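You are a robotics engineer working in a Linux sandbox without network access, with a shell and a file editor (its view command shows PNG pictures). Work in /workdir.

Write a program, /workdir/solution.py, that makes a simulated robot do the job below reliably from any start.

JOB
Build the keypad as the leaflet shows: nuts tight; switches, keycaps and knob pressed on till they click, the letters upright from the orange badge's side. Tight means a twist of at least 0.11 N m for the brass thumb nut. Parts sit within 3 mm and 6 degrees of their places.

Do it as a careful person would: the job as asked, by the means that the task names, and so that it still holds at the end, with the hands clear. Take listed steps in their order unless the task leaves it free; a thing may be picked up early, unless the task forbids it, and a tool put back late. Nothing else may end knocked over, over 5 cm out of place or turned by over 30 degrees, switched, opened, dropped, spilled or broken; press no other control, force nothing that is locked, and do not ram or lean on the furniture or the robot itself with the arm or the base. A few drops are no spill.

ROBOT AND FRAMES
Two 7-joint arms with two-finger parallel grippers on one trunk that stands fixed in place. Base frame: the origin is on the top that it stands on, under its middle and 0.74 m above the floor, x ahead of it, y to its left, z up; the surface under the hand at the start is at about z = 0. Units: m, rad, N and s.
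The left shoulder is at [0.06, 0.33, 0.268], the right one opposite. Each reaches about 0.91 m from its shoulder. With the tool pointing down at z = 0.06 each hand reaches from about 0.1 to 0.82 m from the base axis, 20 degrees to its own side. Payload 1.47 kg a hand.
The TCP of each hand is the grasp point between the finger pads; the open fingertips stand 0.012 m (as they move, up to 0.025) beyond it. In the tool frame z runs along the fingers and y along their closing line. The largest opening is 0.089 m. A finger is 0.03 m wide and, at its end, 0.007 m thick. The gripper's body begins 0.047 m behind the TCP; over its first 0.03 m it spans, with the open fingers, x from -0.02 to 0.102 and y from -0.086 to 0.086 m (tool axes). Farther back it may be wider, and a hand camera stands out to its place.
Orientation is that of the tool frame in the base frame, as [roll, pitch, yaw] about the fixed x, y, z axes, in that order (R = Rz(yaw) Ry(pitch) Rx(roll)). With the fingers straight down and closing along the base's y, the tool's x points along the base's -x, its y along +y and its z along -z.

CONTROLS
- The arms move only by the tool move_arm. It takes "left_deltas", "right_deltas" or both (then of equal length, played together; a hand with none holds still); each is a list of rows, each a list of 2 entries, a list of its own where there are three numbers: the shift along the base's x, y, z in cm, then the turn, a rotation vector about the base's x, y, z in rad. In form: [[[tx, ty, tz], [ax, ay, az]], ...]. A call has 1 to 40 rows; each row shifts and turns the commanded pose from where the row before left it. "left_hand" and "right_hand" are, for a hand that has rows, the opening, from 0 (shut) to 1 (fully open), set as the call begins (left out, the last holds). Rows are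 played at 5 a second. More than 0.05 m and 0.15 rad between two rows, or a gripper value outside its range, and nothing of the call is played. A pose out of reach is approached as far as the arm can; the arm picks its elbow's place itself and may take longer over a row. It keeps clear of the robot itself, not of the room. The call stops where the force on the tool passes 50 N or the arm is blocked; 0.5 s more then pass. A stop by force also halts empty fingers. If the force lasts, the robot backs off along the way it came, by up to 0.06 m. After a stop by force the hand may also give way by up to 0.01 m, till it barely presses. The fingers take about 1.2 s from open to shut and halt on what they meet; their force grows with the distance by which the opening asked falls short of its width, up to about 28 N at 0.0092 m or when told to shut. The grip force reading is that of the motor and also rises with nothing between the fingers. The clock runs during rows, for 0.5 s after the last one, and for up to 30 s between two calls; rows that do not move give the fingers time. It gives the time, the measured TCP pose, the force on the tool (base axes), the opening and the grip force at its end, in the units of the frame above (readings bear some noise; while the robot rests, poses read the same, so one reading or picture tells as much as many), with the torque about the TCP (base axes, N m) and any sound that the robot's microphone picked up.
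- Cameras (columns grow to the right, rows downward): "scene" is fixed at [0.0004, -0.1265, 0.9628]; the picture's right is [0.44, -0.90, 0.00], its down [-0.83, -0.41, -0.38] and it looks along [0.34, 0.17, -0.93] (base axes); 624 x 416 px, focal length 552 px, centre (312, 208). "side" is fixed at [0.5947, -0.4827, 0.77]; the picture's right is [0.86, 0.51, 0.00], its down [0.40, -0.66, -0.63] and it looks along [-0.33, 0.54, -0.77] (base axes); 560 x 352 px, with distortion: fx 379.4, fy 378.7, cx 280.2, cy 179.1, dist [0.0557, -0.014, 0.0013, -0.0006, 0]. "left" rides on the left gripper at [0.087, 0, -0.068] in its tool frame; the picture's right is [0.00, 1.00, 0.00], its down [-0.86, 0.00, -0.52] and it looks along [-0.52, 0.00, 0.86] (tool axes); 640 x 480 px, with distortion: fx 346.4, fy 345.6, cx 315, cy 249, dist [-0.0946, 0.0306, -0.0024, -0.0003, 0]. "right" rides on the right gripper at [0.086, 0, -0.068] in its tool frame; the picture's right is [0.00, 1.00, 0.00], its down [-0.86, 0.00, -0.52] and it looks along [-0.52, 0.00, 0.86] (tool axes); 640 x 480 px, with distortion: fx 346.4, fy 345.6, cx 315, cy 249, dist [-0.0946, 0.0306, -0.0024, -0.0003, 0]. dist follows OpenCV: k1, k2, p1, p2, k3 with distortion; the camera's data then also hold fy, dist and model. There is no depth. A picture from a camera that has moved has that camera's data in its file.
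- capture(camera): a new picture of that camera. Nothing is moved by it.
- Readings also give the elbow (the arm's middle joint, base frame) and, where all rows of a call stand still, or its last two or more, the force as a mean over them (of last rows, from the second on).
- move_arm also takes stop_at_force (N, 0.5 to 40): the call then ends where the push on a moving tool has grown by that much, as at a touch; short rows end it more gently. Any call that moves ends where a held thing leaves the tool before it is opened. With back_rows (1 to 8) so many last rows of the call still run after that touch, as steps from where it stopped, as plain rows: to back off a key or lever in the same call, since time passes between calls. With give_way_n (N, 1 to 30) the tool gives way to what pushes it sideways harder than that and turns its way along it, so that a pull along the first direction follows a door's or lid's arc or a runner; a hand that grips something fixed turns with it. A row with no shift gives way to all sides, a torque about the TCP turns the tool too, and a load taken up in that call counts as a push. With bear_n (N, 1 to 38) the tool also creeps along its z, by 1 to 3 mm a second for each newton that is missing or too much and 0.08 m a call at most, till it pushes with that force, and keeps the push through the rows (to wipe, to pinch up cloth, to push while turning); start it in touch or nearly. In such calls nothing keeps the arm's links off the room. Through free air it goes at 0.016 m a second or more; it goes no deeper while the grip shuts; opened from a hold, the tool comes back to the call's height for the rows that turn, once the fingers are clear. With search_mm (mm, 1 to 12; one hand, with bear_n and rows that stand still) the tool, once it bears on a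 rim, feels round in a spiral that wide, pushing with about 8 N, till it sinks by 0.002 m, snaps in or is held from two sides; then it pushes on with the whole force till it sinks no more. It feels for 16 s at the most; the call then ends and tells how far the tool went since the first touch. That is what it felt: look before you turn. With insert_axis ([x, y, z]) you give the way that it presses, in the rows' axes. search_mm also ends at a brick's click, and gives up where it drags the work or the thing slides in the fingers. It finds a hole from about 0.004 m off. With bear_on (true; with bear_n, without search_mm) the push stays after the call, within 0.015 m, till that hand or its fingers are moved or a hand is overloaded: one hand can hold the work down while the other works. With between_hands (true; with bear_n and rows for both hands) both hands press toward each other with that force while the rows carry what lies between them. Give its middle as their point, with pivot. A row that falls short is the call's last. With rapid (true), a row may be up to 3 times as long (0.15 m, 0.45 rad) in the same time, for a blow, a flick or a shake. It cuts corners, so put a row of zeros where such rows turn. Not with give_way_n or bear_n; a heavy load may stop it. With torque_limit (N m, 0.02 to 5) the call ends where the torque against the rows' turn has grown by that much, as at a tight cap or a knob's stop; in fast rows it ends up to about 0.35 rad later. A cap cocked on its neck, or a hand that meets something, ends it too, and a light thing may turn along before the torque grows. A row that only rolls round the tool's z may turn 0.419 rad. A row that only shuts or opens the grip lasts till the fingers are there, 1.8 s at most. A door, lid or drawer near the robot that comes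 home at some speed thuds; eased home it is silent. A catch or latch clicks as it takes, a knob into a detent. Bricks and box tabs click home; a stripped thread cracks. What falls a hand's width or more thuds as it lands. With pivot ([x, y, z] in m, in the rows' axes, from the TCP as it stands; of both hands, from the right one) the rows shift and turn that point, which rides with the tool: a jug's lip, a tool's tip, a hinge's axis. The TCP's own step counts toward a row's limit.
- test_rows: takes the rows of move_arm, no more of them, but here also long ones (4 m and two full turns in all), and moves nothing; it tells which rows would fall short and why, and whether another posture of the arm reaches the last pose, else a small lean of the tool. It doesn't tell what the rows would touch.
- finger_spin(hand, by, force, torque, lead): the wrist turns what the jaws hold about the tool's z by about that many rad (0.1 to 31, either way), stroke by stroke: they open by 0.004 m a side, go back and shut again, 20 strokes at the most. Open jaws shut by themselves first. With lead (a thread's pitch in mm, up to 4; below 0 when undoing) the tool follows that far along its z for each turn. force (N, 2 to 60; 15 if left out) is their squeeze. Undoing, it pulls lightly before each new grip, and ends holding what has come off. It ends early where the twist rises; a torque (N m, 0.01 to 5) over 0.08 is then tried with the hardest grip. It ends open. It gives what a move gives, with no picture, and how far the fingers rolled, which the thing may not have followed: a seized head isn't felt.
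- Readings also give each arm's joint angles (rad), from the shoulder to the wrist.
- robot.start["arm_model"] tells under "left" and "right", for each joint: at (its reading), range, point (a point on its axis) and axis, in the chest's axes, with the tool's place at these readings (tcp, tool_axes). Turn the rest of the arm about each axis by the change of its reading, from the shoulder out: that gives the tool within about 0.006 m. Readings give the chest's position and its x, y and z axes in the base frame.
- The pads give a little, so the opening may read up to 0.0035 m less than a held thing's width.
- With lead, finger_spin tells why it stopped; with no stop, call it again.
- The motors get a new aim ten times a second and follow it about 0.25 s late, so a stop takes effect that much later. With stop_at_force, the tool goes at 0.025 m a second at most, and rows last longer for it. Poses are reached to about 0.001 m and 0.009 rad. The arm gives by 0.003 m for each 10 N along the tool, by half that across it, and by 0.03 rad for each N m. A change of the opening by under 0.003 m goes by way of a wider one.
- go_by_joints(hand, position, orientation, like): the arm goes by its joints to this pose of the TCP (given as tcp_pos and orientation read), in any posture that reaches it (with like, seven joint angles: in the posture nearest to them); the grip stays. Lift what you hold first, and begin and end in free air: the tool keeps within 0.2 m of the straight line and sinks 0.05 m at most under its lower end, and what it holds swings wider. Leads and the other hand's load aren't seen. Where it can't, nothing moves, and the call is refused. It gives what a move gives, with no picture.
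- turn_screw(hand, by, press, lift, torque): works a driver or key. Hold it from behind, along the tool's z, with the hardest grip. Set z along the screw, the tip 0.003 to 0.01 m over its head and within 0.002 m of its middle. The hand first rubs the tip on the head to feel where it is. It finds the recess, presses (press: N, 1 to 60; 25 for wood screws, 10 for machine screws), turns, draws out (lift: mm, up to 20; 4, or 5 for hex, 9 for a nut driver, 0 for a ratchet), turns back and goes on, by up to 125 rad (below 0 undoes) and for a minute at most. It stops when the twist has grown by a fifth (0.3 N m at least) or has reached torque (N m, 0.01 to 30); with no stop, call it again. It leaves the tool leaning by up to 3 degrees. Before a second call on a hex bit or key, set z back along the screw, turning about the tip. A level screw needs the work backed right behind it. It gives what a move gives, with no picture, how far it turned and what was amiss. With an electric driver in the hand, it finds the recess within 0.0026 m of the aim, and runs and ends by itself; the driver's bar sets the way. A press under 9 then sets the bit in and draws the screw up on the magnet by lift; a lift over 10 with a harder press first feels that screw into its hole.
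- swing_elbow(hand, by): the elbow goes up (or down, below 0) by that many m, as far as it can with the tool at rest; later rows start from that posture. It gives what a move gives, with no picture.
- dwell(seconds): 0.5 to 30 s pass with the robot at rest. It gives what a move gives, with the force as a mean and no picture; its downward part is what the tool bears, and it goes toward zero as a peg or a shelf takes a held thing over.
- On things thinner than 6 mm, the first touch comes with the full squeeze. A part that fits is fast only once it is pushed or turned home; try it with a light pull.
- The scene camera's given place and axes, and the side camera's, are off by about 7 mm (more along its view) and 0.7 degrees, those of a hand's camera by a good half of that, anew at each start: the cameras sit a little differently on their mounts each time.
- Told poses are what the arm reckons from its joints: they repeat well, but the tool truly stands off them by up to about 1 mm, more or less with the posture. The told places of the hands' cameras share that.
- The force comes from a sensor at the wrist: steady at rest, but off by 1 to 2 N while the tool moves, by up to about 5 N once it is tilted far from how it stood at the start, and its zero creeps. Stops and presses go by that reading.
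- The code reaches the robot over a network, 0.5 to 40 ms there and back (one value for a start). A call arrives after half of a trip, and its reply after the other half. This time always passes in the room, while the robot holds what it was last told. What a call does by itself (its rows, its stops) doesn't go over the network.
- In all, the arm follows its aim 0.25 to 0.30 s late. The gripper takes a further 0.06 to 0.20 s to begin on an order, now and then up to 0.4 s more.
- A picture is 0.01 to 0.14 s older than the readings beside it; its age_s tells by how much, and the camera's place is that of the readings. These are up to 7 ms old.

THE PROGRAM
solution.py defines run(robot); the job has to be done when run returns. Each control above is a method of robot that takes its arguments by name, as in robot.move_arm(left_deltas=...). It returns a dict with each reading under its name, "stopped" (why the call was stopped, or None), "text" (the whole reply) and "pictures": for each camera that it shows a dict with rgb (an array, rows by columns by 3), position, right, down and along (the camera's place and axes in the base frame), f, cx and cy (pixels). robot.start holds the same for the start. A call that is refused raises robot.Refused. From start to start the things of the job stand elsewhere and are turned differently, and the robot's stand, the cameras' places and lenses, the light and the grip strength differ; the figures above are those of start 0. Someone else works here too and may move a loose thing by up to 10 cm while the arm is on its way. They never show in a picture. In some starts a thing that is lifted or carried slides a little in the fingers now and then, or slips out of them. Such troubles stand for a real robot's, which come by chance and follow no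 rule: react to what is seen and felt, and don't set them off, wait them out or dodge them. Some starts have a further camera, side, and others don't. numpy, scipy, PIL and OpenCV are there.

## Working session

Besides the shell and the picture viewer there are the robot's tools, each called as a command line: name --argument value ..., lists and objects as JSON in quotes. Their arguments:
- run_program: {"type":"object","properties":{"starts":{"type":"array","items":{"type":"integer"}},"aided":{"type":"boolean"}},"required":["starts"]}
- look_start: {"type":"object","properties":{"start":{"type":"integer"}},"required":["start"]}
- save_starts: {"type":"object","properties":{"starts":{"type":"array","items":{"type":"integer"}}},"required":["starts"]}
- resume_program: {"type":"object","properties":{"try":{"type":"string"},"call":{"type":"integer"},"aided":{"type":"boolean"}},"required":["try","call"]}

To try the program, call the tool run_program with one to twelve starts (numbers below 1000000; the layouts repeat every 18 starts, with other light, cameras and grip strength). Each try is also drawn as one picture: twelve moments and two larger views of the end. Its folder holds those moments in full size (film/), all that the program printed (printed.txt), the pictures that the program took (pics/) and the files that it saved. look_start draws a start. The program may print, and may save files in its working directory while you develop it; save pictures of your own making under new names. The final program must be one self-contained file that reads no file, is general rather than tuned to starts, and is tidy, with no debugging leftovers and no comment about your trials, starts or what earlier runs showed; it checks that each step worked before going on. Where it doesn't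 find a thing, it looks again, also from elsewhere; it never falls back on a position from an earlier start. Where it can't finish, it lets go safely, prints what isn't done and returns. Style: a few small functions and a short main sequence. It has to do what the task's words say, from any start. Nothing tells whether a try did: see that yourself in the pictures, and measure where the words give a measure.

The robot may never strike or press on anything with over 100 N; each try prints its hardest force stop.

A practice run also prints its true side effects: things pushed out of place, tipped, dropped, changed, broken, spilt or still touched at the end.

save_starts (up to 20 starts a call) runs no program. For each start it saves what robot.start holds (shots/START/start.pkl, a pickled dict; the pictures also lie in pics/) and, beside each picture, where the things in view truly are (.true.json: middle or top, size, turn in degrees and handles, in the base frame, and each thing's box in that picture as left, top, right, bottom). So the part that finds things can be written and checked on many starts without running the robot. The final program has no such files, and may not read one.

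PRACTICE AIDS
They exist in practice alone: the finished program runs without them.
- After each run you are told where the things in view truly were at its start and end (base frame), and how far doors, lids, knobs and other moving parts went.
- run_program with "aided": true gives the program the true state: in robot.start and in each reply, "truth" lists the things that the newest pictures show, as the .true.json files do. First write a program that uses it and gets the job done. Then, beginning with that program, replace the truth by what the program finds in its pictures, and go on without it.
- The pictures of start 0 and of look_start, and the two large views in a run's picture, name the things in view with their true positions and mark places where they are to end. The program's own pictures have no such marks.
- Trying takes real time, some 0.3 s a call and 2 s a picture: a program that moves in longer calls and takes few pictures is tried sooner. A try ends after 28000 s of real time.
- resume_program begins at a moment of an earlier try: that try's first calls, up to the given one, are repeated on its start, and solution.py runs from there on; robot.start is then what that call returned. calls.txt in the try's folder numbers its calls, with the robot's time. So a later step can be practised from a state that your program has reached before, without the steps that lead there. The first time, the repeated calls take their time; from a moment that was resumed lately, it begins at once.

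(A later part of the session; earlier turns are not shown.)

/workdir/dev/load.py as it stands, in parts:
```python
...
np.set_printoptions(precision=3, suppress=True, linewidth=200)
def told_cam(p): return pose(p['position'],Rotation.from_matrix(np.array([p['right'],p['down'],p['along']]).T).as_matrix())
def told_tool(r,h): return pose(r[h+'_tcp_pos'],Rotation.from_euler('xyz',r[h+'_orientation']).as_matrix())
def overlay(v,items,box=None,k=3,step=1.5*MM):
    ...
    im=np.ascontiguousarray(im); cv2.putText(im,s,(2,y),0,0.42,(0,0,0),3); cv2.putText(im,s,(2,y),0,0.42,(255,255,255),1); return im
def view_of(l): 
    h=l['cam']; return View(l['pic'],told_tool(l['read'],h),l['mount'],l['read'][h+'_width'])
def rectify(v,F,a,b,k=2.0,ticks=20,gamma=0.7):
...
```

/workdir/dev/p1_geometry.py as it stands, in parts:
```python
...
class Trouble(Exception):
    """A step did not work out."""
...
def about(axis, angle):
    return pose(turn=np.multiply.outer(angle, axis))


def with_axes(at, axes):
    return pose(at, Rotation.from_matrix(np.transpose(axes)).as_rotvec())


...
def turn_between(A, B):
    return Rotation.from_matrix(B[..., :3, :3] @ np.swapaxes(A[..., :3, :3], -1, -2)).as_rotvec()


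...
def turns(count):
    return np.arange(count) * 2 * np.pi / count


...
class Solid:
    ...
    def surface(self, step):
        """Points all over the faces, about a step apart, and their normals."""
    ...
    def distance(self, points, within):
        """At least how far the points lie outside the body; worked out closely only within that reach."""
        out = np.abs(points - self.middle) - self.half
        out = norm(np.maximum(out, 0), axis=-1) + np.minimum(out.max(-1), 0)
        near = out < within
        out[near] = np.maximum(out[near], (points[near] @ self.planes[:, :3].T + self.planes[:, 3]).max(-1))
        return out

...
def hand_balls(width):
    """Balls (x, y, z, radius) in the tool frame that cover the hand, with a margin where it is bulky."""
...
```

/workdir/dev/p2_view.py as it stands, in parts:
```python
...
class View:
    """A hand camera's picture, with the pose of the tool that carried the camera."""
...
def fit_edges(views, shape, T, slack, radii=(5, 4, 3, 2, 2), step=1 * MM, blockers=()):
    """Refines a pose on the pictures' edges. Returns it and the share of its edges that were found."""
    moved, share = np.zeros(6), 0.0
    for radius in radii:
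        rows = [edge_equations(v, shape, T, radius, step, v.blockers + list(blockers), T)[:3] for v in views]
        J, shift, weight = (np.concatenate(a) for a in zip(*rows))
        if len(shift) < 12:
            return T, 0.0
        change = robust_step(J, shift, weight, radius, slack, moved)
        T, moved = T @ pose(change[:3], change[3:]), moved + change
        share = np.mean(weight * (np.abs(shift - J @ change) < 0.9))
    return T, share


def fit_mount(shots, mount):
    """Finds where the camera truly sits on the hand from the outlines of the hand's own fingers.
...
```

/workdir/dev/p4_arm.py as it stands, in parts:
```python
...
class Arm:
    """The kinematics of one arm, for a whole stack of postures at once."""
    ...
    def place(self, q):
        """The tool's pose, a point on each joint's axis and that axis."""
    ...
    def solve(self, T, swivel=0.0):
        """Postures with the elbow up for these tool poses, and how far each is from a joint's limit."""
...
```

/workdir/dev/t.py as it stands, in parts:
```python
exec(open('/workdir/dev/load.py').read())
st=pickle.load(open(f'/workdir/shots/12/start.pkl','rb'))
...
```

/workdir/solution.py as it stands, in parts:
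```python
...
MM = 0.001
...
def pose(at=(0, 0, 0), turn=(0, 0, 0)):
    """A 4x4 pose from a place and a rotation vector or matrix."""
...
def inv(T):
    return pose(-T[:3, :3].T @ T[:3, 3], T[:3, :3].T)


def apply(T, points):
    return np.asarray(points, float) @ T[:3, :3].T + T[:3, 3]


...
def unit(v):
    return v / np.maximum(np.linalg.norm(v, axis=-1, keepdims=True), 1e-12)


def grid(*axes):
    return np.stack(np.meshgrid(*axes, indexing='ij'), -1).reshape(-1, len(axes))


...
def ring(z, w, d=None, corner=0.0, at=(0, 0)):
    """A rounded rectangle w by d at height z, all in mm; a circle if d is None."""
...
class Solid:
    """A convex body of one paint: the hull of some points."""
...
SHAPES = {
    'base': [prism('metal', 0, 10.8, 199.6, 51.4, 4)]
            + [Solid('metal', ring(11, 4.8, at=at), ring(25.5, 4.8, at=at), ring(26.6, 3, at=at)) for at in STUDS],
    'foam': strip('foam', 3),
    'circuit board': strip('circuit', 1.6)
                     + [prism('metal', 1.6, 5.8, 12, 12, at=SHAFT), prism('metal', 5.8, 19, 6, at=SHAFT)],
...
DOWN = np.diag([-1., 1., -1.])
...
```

```bash
cd /workdir; df -h . | tail -1; du -sh runs; cat >> dev/p4_arm.py <<'E'


# Where the camera is meant to sit on the hand, the postures' margin, and a row that stands still.
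MOUNT = with_axes([86.6 * MM, 0, -67.7 * MM], [[0, 1, 0], [-0.856, 0, -0.517], [-0.517, 0, 0.856]])
SPARE, STILL = 0.025, [[0, 0, 0], [0, 0, 0]]


def hand_pose(at, yaw=0.0, lean=0.0):
    """Fingers down; at yaw 0 the camera is on the robot's side, and a lean above 0 raises it."""
    return pose(at) @ about(Z, yaw) @ DOWN @ about(Y, lean)


class Hand:
    """One arm with its gripper and camera."""

    def __init__(self, robot, side, room):
        self.robot, self.side, self.room, self.arm = robot, side, room, Arm(robot.start, side)
        self.sign = 1 if side == 'left' else -1
        self.reply, self.mount, self.load, self.other, self.parked = robot.start, MOUNT, None, None, False
        self.aim = self.tool

    def read(self, name):
        return np.array(self.reply[f'{self.side}_{name}'])

    @property
    def tool(self):
        return pose(self.read('tcp_pos'), Rotation.from_euler('xyz', self.read('orientation')).as_rotvec())

    @property
    def width(self):
        return float(self.read('width'))

    def look(self):
        return View(self.robot.capture(camera=self.side)['pictures'][self.side], self.tool, self.mount, self.width)

    def line(self, T, step=25 * MM, **options):
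        """Moves straight to the pose. Tells whether it got there."""
        shift, turn = T[:3, 3] - self.aim[:3, 3], turn_between(self.aim, T)
        count = int(np.clip(np.ceil(max(norm(shift) / step, norm(turn) / 0.14)), 1, 40))
        rows = [[(100 * shift / count).tolist(), (turn / count).tolist()]] * count
        self.reply = self.robot.move_arm(**{self.side + '_deltas': rows}, **options)
        arrived = not self.reply['stopped'] and 'out of reach' not in self.reply['text']
        self.aim, self.parked = T if arrived and 'search_mm' not in options else self.tool, False
        return arrived

    def grip(self, width):
        self.line(self.aim, **{self.side + '_hand': float(np.clip(width / OPEN, 0, 1))})

    def balls(self, width=None):
        """The hand with what it holds, in the tool frame."""
        own = hand_balls(self.width if width is None else width)
        return np.vstack([own, balls(apply(self.load.grip, self.load.skin), 0)]) if self.load else own

    def clearance(self, q, T, width=None, margin=0.0, ignore=()):
        """The least gap between the room and this arm, for each of its postures."""
        own = self.balls(width)
        radii = np.broadcast_to(np.maximum(own[:, 3:], margin), (len(T), len(own), 1))
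        hand = self.room.clearance(np.concatenate([apply(T, own[:, :3]), radii], 2), (self.load, *ignore))
        return np.minimum(hand, self.room.clearance(self.arm.balls(q), (self.load, self.room.trunk)))

    def ways(self, goal):
        """Ways from here to a posture that keep clear of the room, the shortest first."""
        start = self.read('joint angles')
        home = self.arm.solve(hand_pose([[0.3, 0.17 * self.sign, 0.2]], np.pi))[0][0]
        middle = (start + goal) / 2
        at_start, at_goal = np.r_[home[:6], start[6]], np.r_[home[:6], goal[6]]
        ways = [[goal]] + [[np.r_[(middle + share * (home - middle))[:6], roll], goal]
                           for share in (0.4, 1) for roll in (middle[6], start[6], goal[6])] + [[at_start, at_goal, goal]]
        for way in ways:
            q = np.vstack([np.linspace(a, b, int(np.abs(b - a).max() / 0.06) + 3)[1:-1] for a, b in zip([start] + way, way)])
            q = q[np.minimum(np.abs(q - start).max(1), np.abs(q - goal).max(1)) > 0.05]
            if not len(q) or self.clearance(q, self.arm.place(q)[0], margin=10 * MM).min() > 0:
                yield way

    def travel(self, T, q):
        """Goes through free air to the pose, in that posture. Tells whether it got there."""
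        if self.other.mount is not MOUNT and not self.other.parked:
            self.other.park()
        for way in self.ways(q):
            try:
                for posture, stop in zip(way, [*self.arm.place(np.array(way))[0][:-1], T]):
                    self.reply = self.robot.go_by_joints(
                        hand=self.side, position=stop[:3, 3].tolist(), like=posture.tolist(),
                        orientation=Rotation.from_matrix(stop[:3, :3]).as_euler('xyz').tolist())
                    self.aim, self.parked = stop, False
            except self.robot.Refused:
                return False
            if not self.reply['stopped']:
                return True
            self.aim = self.tool
            return False
        return False

    def go(self, poses, costs=0.0, tries=8):
        """Travels to the best of the poses that can be reached, and gives its index."""
        q, spare = self.arm.solve(poses)
        costs = costs + 0.1 * norm(q - self.read('joint angles'), axis=1)
        good = np.flatnonzero(spare > SPARE)
        good = good[np.argsort(costs[good])][:150]
        good = good[self.clearance(q[good], poses[good], margin=10 * MM) > 0]
        for i in good[:tries]:
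            if self.travel(poses[i], q[i]):
                return i
        raise Trouble(f'the {self.side} arm finds no way to where it is needed')

    def park(self):
        self.parked = True
        self.go(hand_pose([0.27, 0.44 * self.sign, 0.27], turns(8)))
        self.parked = True

    def look_at(self, point, shun=(), distance=0.13):
        """A close picture of the point, if possible from another side than the eyes to be shunned."""
        yaw, lean, ray, extra = grid(turns(12), np.array([0, -20, 20, 35]) * DEG, np.array([28, 42]) * DEG, [0, 0.04, 0.1]).T
        sight = np.c_[-np.sin(ray), 0 * ray, np.cos(ray)] * (distance + extra)[:, None]
        poses = hand_pose(point, yaw, lean) @ pose(-sight - self.mount[:3, 3])
        eyes = apply(poses, self.mount[:3, 3])
        rays = unit(eyes - point)
        costs = 12 * extra + np.abs(lean) + 3 * np.abs(np.arccos(rays[:, 2]) - 28 * DEG) + 9 * self.room.hidden(eyes, point)
        for eye in shun:
            costs += 4 * np.maximum(0.8 - norm(rays - unit(eye - point), axis=1), 0)
        self.go(poses, costs)
        return self.look()
E
cat > dev/p3_room.py <<'E'


# ------------------------------------------------------------------ the room

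class Thing:
    """A part or a piece of the room, and where it was last seen."""

    def __init__(self, kind, T, shape=None):
        self.kind, self.pose, self.shape = kind, T, shape or SHAPES[kind]
        self.bodies = [solid for solid in self.shape if solid.half.min() > 0.1 * MM]
        corners = np.vstack([solid.corners for solid in self.bodies])
        self.middle, self.half = (corners.max(0) + corners.min(0)) / 2, (corners.max(0) - corners.min(0)) / 2
        self.skin = np.vstack([corners] + [solid.surface(self.half.max() / 8)[0] for solid in self.bodies])
        self.grip, self.fitted = None, False

    @property
    def centre(self):
        return apply(self.pose, self.middle)


class Room:
    """All that the arms have to keep clear of."""

    def __init__(self):
        self.trunk = Thing('trunk', pose(), TRUNK)
        self.things = [self.trunk]

    def clearance(self, spheres, ignore=(), within=12 * MM):
        """The least gap between each stack of balls and the room, as far as it is under the reach given."""
        points, radii = spheres[..., :3], spheres[..., 3]
        gap = np.minimum.reduce([points[..., 2], 0.6 - np.abs(points[..., 1]), 0.64 - points[..., 0], radii + within]) - radii
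        for thing in self.things:
            if thing not in ignore:
                reach = np.abs(thing.pose[:3, :3]) @ thing.half + within
                near = np.logical_and.reduce([np.abs(points[..., k] - thing.centre[k]) < reach[k] + radii for k in range(3)])
                if near.any():
                    local, r = apply(inv(thing.pose), points[near]), radii[near]
                    gap[near] = np.minimum.reduce([gap[near]] + [s.distance(local, r + within) - r for s in thing.bodies])
        return gap.min(-1, initial=within)

    def hidden(self, eyes, point):
        """From which of the eyes something tall stands before the point."""
        rays = point + np.linspace(0.25, 1, 12)[:, None] * (eyes - point)[:, None]
        return self.clearance(np.concatenate([rays, np.full(rays.shape[:2] + (1,), 9 * MM)], 2)) < 0
E
cat > dev/spy.py <<'E'


import pickle, sys, time
np.set_printoptions(precision=1, suppress=True, linewidth=200)
def ps(T): return f'{T[:3,3]*1e3} {np.degrees(Rotation.from_matrix(T[:3,:3]).as_euler("xyz"))}'
class Spy:
    def __init__(s, robot):
        s.r, s.start, s.Refused, s.n, s.log, s.truth, s.t0 = robot, robot.start, robot.Refused, 0, [], None, time.time()
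        sys.stdout = open('out.txt', 'w', buffering=1); s.file = open('log.pkl', 'wb'); s.pics = 0
    def __getattr__(s, name):
        def call(**kw):
            s.n += 1; t = time.time()
            h = kw.get('hand') or kw.get('camera') or ('left' if 'left_deltas' in kw else 'right')
            brief = {k: (round(v, 3) if isinstance(v, float) else v) for k, v in kw.items() if k not in ('hand', 'camera', 'position', 'orientation', 'like') and 'deltas' not in k}
            try: r = getattr(s.r, name)(**kw)
            except s.Refused as e:
                print(f'  #{s.n} {name} {h[0]} REFUSED', np.array(kw.get('position', [0]))*1e3, np.array(kw.get('like',[0])).round(2).tolist(), str(e)[:150]); raise
            if r.get('truth'): s.truth = r['truth']
            if name == 'capture': s.last_pic = r['pictures'][h]; return r
            if name == 'test_rows': print(f'  #{s.n} test', r['text'][:300].replace('\n', ' | ')); return r
            extra = [l[:110] for l in r['text'].split('\n') if not l.startswith(('left_', 'right_', 'chest', 'time', 'stopped', 'left joints', 'right joints'))]
            T = pose(r[h + '_tcp_pos'], Rotation.from_euler('xyz', r[h + '_orientation']).as_rotvec())
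            print(f'  #{s.n} {name[:2]} {h[0]} {T[:3,3]*1e3} yaw {np.degrees(np.arctan2(T[1,1],T[0,1]))-90:.0f} lean {np.degrees(np.arcsin(T[2,0])):.0f} {brief or ""} F{np.array(r[h+"_force"])} Tz {r[h+"_ft_torque"][2]} w {r[h+"_width"]*1e3:.1f}',
                  f'q {np.array(r[h+"_joint angles"]).round(2).tolist()} el {r[h+"_elbow"][1]:.2f} t {r["time_s"]:.0f}/{time.time()-s.t0:.0f}/{time.process_time():.0f}', (r['stopped'] or '')[:60], extra or '')
            return r
        return call
_look = Hand.look
def look(self):
    v = _look(self); s = self.robot; p = dict(s.last_pic); p['rgb'] = cv2.imencode('.png', p['rgb'])[1]; v.number = s.pics; s.pics += 1
    pickle.dump(dict(pic=p, cam=self.side, tool=v.tool, mount=self.mount, width=self.width, truth=s.truth, call=s.n, tag=getattr(s, 'tag', '')), s.file); s.file.flush()
    print(f'  #{s.n} picture {v.number}')
    return v
Hand.look = look
E
cat > dev/e1.py <<'E'
def run(robot):
    robot = Spy(robot); room = Room()
    hands = [Hand(robot, s, room) for s in ('left', 'right')]
    hands[0].other, hands[1].other = hands[1], hands[0]
    T0 = robot.start['truth']
    for h in hands:
        h.line(hand_pose([0.3, 0.3 * h.sign, 0.3]), 0.04)
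    for h in hands: h.parked=True
    for h in hands: h.park()
    for h in hands:
        for n,(x, y, yaw) in enumerate(((0.3, 0.09, 0), (0.3, 0.3, 20), (0.28, 0.36, 180), (0.23, 0.1, 180))):
            h.go(hand_pose([[x, y * h.sign, 0.27]], yaw * DEG * h.sign))
            if n == 0:
                shots = []
                for w in (0.022, 0.05, OPEN):
                    h.grip(w); robot.tag = 'finger'; v = h.look(); shots.append((robot.last_pic, h.width))
                h.mount, miss, cnt = fit_mount(shots, MOUNT); print('mount', (inv(MOUNT) @ h.mount)[:3, 3] * 1e3, round(miss, 2), cnt)
            robot.tag = 'survey'; h.look()
            T0 = T0 + [t for t in robot.truth if not any(u['name'] == t['name'] and np.allclose(u['centre'], t['centre'], atol=0.004) for u in T0)]
    foam = [t for t in T0 if 'foam' in t['name']][0]['centre']
    board = pose([foam[0] - 0.09, foam[1] - 0.07, 0], -90 * DEG * Z)
    room.things += [Thing('board', board), Thing('leaflet', board @ pose([-0.04, 0.14, 0]), [Solid('paper', ring(0, 520, 200, at=(0, 97)), ring(262, 520, 3, at=(0, 149)))])]
    for t in sorted(T0, key=lambda t: -t['centre'][1]):
        print('PART', t['name'], t['centre'], t['yaw'], t['tilt'])
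        c = np.array(t['centre']); h = hands[int(c[1] < 0)]; robot.tag = t; eyes = []
        try:
            for k in range(2):
                eyes.append(h.look_at(c, eyes, 0.13 if max(t['size']) < 0.05 else 0.2).eye)
        except Trouble as e: print('TROUBLE', e)
    for h in hands: h.park()
E
cat > dev/mk.sh <<'E'
#!/bin/bash
cd /workdir; cat dev/p[0-9]_*.py > solution.py; for f in "$@"; do cat dev/$f.py >> solution.py; done; python3 -m py_compile solution.py; wc -l solution.py
E
chmod +x dev/mk.sh
python3 - <<'E'
s=open('/workdir/dev/p2_view.py').read()
s=s.replace("T, moved = T @ pose(change[:3], change[3:]), moved + change","T, moved = T @ pose(change[:3], change[3:]), moved + change")
open('/workdir/dev/p2_view.py','w').write(s)
s=open('/workdir/dev/load.py').read()
s=s.replace("def told_cam(p): return pose(p['position'],Rotation.from_matrix(np.array([p['right'],p['down'],p['along']]).T).as_matrix())","def told_cam(p): return with_axes(p['position'],[p['right'],p['down'],p['along']])")
s=s.replace("as_matrix())\ndef overlay","as_rotvec())\ndef overlay")
s=s.replace("""def view_of(l): 
    h=l['cam']; return View(l['pic'],told_tool(l['read'],h),l['mount'],l['read'][h+'_width'])""","""def read_log(run):
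    out=[]
    with open(glob.glob(f'/workdir/runs/{run}/log.pkl')[0],'rb') as f:
        while True:
            try: out.append(pickle.load(f))
            except Exception: return out
def view_of(l):
    p=dict(l['pic']); p['rgb']=cv2.imdecode(p['rgb'],1); return View(p,l['tool'],l['mount'],l['width'])
def ps(T): return f'{(T[:3,3]*1e3).round(1)} {np.degrees(Rotation.from_matrix(T[:3,:3]).as_euler("xyz")).round(1)}'""")
open('/workdir/dev/load.py','w').write(s)
E
cat > dev/o.sh <<'E'
#!/bin/bash
cat $(ls -d /workdir/runs/$1 | head -1)/out.txt | sed 's/ q \[[^]]*\]//; s/; the commanded pose now lies.*tool got//' | cut -c1-${2:-400}
E
dev/mk.sh spy e1
cat > dev/fake.py <<'E'
import pickle, numpy as np, sys, os
sys.path.insert(0,'/workdir'); os.chdir('/workdir/tmp')
import solution as S
from scipy.spatial.transform import Rotation
import json,glob
class Fake:
    class Refused(Exception): pass
    def __init__(s,n):
        s.start=pickle.load(open(f'/workdir/shots/{n}/start.pkl','rb')); s.st=dict(s.start); s.st['text']=''; s.st['stopped']=None
        j=json.load(open(glob.glob(f'/workdir/shots/{n}/**/*scene*.true.json',recursive=True)[0])); s.start['truth']=s.st['truth']=j if isinstance(j,list) else j['things']
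    def capture(s,camera): return dict(pictures={camera:s.start['pictures'][camera]},truth=s.start['truth'])
    def move_arm(s,**k): return dict(s.st)
    def go_by_joints(s,hand,position,orientation,like):
        s.st[hand+'_tcp_pos']=position; s.st[hand+'_orientation']=orientation; s.st[hand+'_joint angles']=like; return dict(s.st)
S.run(Fake(int(sys.argv[1])))
E
time python3 dev/fake.py 12; sed 's/ F\[.*q / /' tmp/out.txt | cut -c1-150 | grep -v picture | head -90
```

```text
/dev/vda        252G  1.9G   80G   3% /
446M	runs
632 solution.py
  #1 mo l [408.1 217.4 255.5] yaw 0 lean -0  [0.65, -0.39, -0.29, 2.33, -0.12, 1.19, -2.72] el 0.38 t 0/0/1  ['']
  #2 mo r [ 378.9 -100.2  352.1] yaw 0 lean -0  [0.9, -0.3, -0.23, 1.98, -0.07, 1.45, -2.45] el -0.37 t 0/0/1  ['']
  #3 go l [270. 440. 270.] yaw 45 lean -0  [-0.48, -0.87, 0.0, 2.61, 0.0, 1.4, -2.84] el 0.38 t 0/0/1  ['']
  #4 go r [ 270. -440.  270.] yaw -45 lean -0  [-0.48, -0.87, 0.0, 2.61, -0.0, 1.4, -2.84] el -0.37 t 0/0/1  ['']
  #5 go l [300.  90. 270.] yaw 0 lean -0  [0.79, -0.47, 0.0, 2.37, 0.0, 1.25, -2.36] el 0.38 t 0/0/1  ['']
  #6 mo l [300.  90. 270.] yaw 0 lean -0 {'left_hand': 0.247} [0.79, -0.47, 0.0, 2.37, 0.0, 1.25, -2.36] el 0.38 t 0/0/1  ['']
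  #8 mo l [300.  90. 270.] yaw 0 lean -0 {'left_hand': 0.562} [0.79, -0.47, 0.0, 2.37, 0.0, 1.25, -2.36] el 0.38 t 0/0/1  ['']
  #10 mo l [300.  90. 270.] yaw 0 lean -0 {'left_hand': 1.0} [0.79, -0.47, 0.0, 2.37, 0.0, 1.25, -2.36] el 0.38 t 0/0/1  ['']
mount [-1.8  0.8  3.7] 0.19 522
  #13 go l [300. 300. 270.] yaw 20 lean -0  [0.12, -0.85, 0.0, 2.6, 0.0, 1.39, -2.67] el 0.38 t 0/0/1  ['']
  #15 go l [280. 360. 270.] yaw -180 lean -0  [-0.14, -0.93, 0.0, 2.63, 0.0, 1.44, -0.14] el 0.38 t 0/0/1  ['']
  #17 go l [230. 100. 270.] yaw -180 lean -0  [0.93, -0.67, 0.0, 2.5, 0.0, 1.31, 0.93] el 0.38 t 0/0/1  ['']
  #19 go l [270. 440. 270.] yaw -90 lean -0  [-0.48, -0.87, 0.0, 2.61, 0.0, 1.4, 1.09] el 0.38 t 0/0/1  ['']
  #20 go r [300. -90. 270.] yaw 0 lean -0  [0.79, -0.47, 0.0, 2.37, -0.0, 1.24, -2.36] el -0.37 t 0/0/1  ['']
  #21 mo r [300. -90. 270.] yaw 0 lean -0 {'right_hand': 0.247} [0.79, -0.47, 0.0, 2.37, -0.0, 1.24, -2.36] el -0.37 t 0/0/1  ['']
  #23 mo r [300. -90. 270.] yaw 0 lean -0 {'right_hand': 0.562} [0.79, -0.47, 0.0, 2.37, -0.0, 1.24, -2.36] el -0.37 t 0/0/1  ['']
  #25 mo r [300. -90. 270.] yaw 0 lean -0 {'right_hand': 1.0} [0.79, -0.47, 0.0, 2.37, -0.0, 1.24, -2.36] el -0.37 t 0/0/1  ['']
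mount [ 1.   2.4 -5.1] 0.13 567
  #28 go r [ 300. -300.  270.] yaw -20 lean -0  [0.12, -0.85, 0.0, 2.6, -0.0, 1.39, -2.67] el -0.37 t 0/1/1  ['']
  #30 go r [ 280. -360.  270.] yaw -180 lean -0  [-0.14, -0.93, 0.0, 2.63, -0.0, 1.44, -0.14] el -0.37 t 0/1/1  ['']
  #32 go r [ 230. -100.  270.] yaw -180 lean -0  [0.93, -0.67, 0.0, 2.5, -0.0, 1.31, 0.93] el -0.37 t 0/1/1  ['']
PART switch plate [0.285, 0.238, 0.02] 0.0 0
  #34 go r [ 270. -440.  270.] yaw 90 lean 0  [-0.48, -0.87, 0.0, 2.61, -0.0, 1.4, 1.09] el -0.37 t 0/1/1  ['']
  #35 go l [294.5 241.4 131.6] yaw -150 lean -0  [0.36, -0.68, 0.0, 2.91, 0.0, 0.9, 0.88] el 0.38 t 0/1/1  ['']
  #37 go l [283.2 228.1 131.6] yaw 90 lean 0  [0.43, -0.7, 0.0, 2.93, 0.0, 0.92, -1.14] el 0.38 t 0/1/2  ['']
PART key switch [0.099, 0.214, 0.008] 0.0 0
  #39 go l [100.8 206.   38.8] yaw -90 lean 20  [1.36, -0.54, 0.0, 3.13, -0.09, 0.9, 3.0] el 0.38 t 0/1/2  ['']
  #41 go l [119.9 199.8  89.4] yaw -210 lean -20  [0.93, -0.74, 0.0, 3.05, 0.15, 1.16, 0.33] el 0.38 t 0/1/2  ['']
PART white keycap [0.119, 0.102, 0.006] -98.0 0
  #43 go l [105.9 120.9  55.8] yaw -240 lean 0  [1.35, -0.59, 0.0, 3.13, 0.0, 0.61, 0.31] el 0.38 t 0/1/2  ['']
  #45 go l [190.9  99.6 109. ] yaw -162 lean -0  [1.05, -0.54, 0.0, 2.91, 0.0, 0.78, 1.36] el 0.38 t 0/1/2  ['']
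  #46 go l [109.1  81.2  55.8] yaw -120 lean 0  [1.38, -0.39, 0.0, 3.0, 0.0, 0.53, 2.42] el 0.38 t 0/1/2  ['']
PART foam strip [0.363, 0.07, 0.019] -90.0 0
  #48 go l [364.8  79.9 130.6] yaw -90 lean -0  [0.69, -0.11, 0.0, 2.46, 0.0, 0.79, 2.26] el 0.38 t 0/1/2  ['']
  #50 go l [370.7  63.4 130.6] yaw -210 lean -0  [0.71, -0.06, 0.0, 2.41, 0.0, 0.79, 0.19] el 0.38 t 0/1/2  ['']
PART green keycap [0.118, 0.054, 0.006] -70.0 0
  #52 go l [116.2  76.9  55.8] yaw 90 lean 0  [1.35, -0.36, 0.0, 2.98, 0.0, 0.52, -0.22] el 0.38 t 0/1/2  ['']
  #54 go l [138.8  44.1  55.8] yaw -30 lean -0  [1.3, -0.22, 0.0, 2.86, 0.0, 0.5, -2.36] el 0.38 t 0/1/2  ['']
PART key switch [0.203, 0.011, 0.016] -61.0 0
  #56 go l [223.8   1.1  65.8] yaw -30 lean -0  [1.11, -0.03, 0.0, 2.61, 0.0, 0.56, -2.56] el 0.38 t 0/1/2  ['']
  #58 go l [201.2  33.9  65.8] yaw 90 lean 0  [1.13, -0.15, 0.0, 2.75, 0.0, 0.54, -0.45] el 0.38 t 0/2/2  ['']
PART brass thumb nut [0.072, 0.009, 0.006] 180.0 0
  #60 go l [227.9  53.8 144.4] yaw -238 lean -0  [1.02, -0.38, 0.0, 2.68, 0.0, 0.85, 0.01] el 0.38 t 0/2/2  ['']
  #61 go l [ 82.4 -12.7 144.1] yaw -240 lean 0  [1.51, -0.31, 0.0, 2.61, 0.0, 0.84, 0.46] el 0.38 t 0/2/2  ['']
  #63 go l [198.3  43.8 143.8] yaw -175 lean -0  [1.12, -0.4, 0.0, 2.69, 0.0, 0.85, 1.21] el 0.38 t 0/2/2  ['']
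  #64 go l [98.7 22.3 67.4] yaw -150 lean -0  [1.45, -0.22, 0.0, 2.81, 0.0, 0.55, 1.97] el 0.38 t 0/2/2  ['']
PART keypad base [0.265, 0.0, 0.022] -90.0 0
  #66 go l [271.6   7.7 133.6] yaw -120 lean 0  [0.99, -0.14, 0.0, 2.49, 0.0, 0.79, 2.04] el 0.38 t 0/2/2  ['']
  #68 go l [268.4  -9.5 133.6] yaw -240 lean 0  [1.02, -0.1, 0.0, 2.44, 0.0, 0.8, -0.03] el 0.38 t 0/2/2  ['']
PART key switch [0.113, -0.029, 0.008] 142.0 0
  #70 go l [270. 440. 270.] yaw -135 lean -0  [-0.48, -0.87, 0.0, 2.61, 0.0, 1.4, 0.3] el 0.38 t 0/2/3  ['']
  #71 go r [136.1 -16.8  49.5] yaw 30 lean -0  [1.33, -0.11, 0.0, 2.77, -0.0, 0.48, -2.33] el -0.37 t 0/2/3  ['']
  #73 go r [212.7 -56.8 120.4] yaw -93 lean -0  [1.06, -0.37, 0.0, 2.74, -0.0, 0.77, -0.46] el -0.37 t 0/2/3  ['']
  #74 go r [105.6 -28.   84.8] yaw -180 lean -0  [1.42, -0.29, 0.0, 2.81, -0.0, 0.63, 1.42] el -0.37 t 0/2/3  ['']
PART brass thumb nut [0.387, -0.083, 0.014] -103.0 0
  #76 go r [364.9 -69.1  55.5] yaw -210 lean -0  [0.71, 0.1, 0.0, 2.5, 0.0, 0.55, 1.23] el -0.37 t 0/2/3  ['']
  #78 go r [386.  -90.4  90.8] yaw -90 lean -0  [0.63, 0.02, 0.0, 2.46, 0.0, 0.66, -0.94] el -0.37 t 0/2/3  ['']
PART yellow keycap [0.292, -0.136, 0.014] 128.0 0
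  #80 go r [ 291.  -162.1   55.5] yaw -90 lean -0  [0.63, -0.26, 0.0, 2.89, -0.0, 0.5, -0.94] el -0.37 t 0/2/3  ['']
  #82 go r [ 315.1 -123.8   55.5] yaw 30 lean -0  [0.68, -0.11, 0.0, 2.75, -0.0, 0.5, -2.99] el -0.37 t 0/2/3  ['']
PART key switch [0.126, -0.163, 0.007] -81.0 127
  #84 go r [ 120.6 -167.3   65.9] yaw 30 lean 20  [1.03, -0.5, 0.0, 3.0, 0.2, 0.96, -2.78] el -0.37 t 0/2/3  ['']
  #86 go r [ 130.3 -172.5   54.9] yaw -60 lean -20  [1.39, -0.5, 0.0, 3.05, -0.29, 0.89, -0.49] el -0.37 t 0/2/3  ['']
PART red keycap [0.212, -0.191, 0.014] -7.0 0
  #88 go r [ 234.1 -204.9   55.5] yaw -30 lean -0  [0.62, -0.59, 0.0, 3.13, -0.0, 0.6, -2.0] el -0.37 t 0/2/3  ['']
  #90 go r [ 199.8 -167.9   55.5] yaw -240 lean 0  [0.86, -0.59, 0.0, 3.13, -0.0, 0.6, 1.91] el -0.37 t 0/2/3  ['']
PART key switch [0.311, -0.193, 0.016] 37.0 0
  #92 go r [ 298.8 -169.9   57.5] yaw -240 lean 0  [0.59, -0.26, 0.0, 2.89, -0.0, 0.51, 1.64] el -0.37 t 0/2/3  ['']
  #94 go r [ 297.1 -215.1   57.5] yaw -120 lean 0  [0.45, -0.35, 0.0, 2.97, -0.0, 0.53, -0.6] el -0.37 t 0/2/3  ['']
PART blue keycap [0.07, -0.257, 0.006] -113.0 0
  #96 go r [ 113.9 -232.8   64.7] yaw 30 lean 35  [0.78, -0.41, 0.0, 2.98, 0.16, 1.16, -2.99] el -0.37 t 0/3/3  ['']
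  #98 go r [ 101.1 -201.1  120.9] yaw -120 lean -20  [1.18, -0.83, 0.0, 2.99, 0.05, 1.33, 0.12] el -0.37 t 0/3/3  ['']
PART keypad circuit board [0.317, -0.3, 0.015] -166.0 7
  #100 go r [ 323.7 -299.   118.3] yaw -180 lean -0  [0.12, -0.57, 0.0, 2.89, -0.0, 0.82, 0.12] el -0.37 t 0/3/3  ['']
  #102 go r [ 314.5 -306.3  118.3] yaw 60 lean -0  [0.09, -0.62, 0.0, 2.92, -0.0, 0.83, 2.19] el -0.37 t 0/3/3  ['']
  #104 go r [ 270. -440.  270.] yaw 45 lean -0  [-0.48, -0.87, 0.0, 2.61, -0.0, 1.4, 1.87] el -0.37 t 0/3/3  ['']
  #105 go l [270. 440. 270.] yaw -135 lean -0  [-0.48, -0.87, 0.0, 2.61, 0.0, 1.4, 0.3] el 0.38 t 0/3/3  ['']
  #106 go r [ 270. -440.  270.] yaw 45 lean -0  [-0.48, -0.87, 0.0, 2.61, -0.0, 1.4, 1.87] el -0.37 t 0/3/4  ['']
real	0m3.321s
user	0m3.500s
sys	0m0.099s
```

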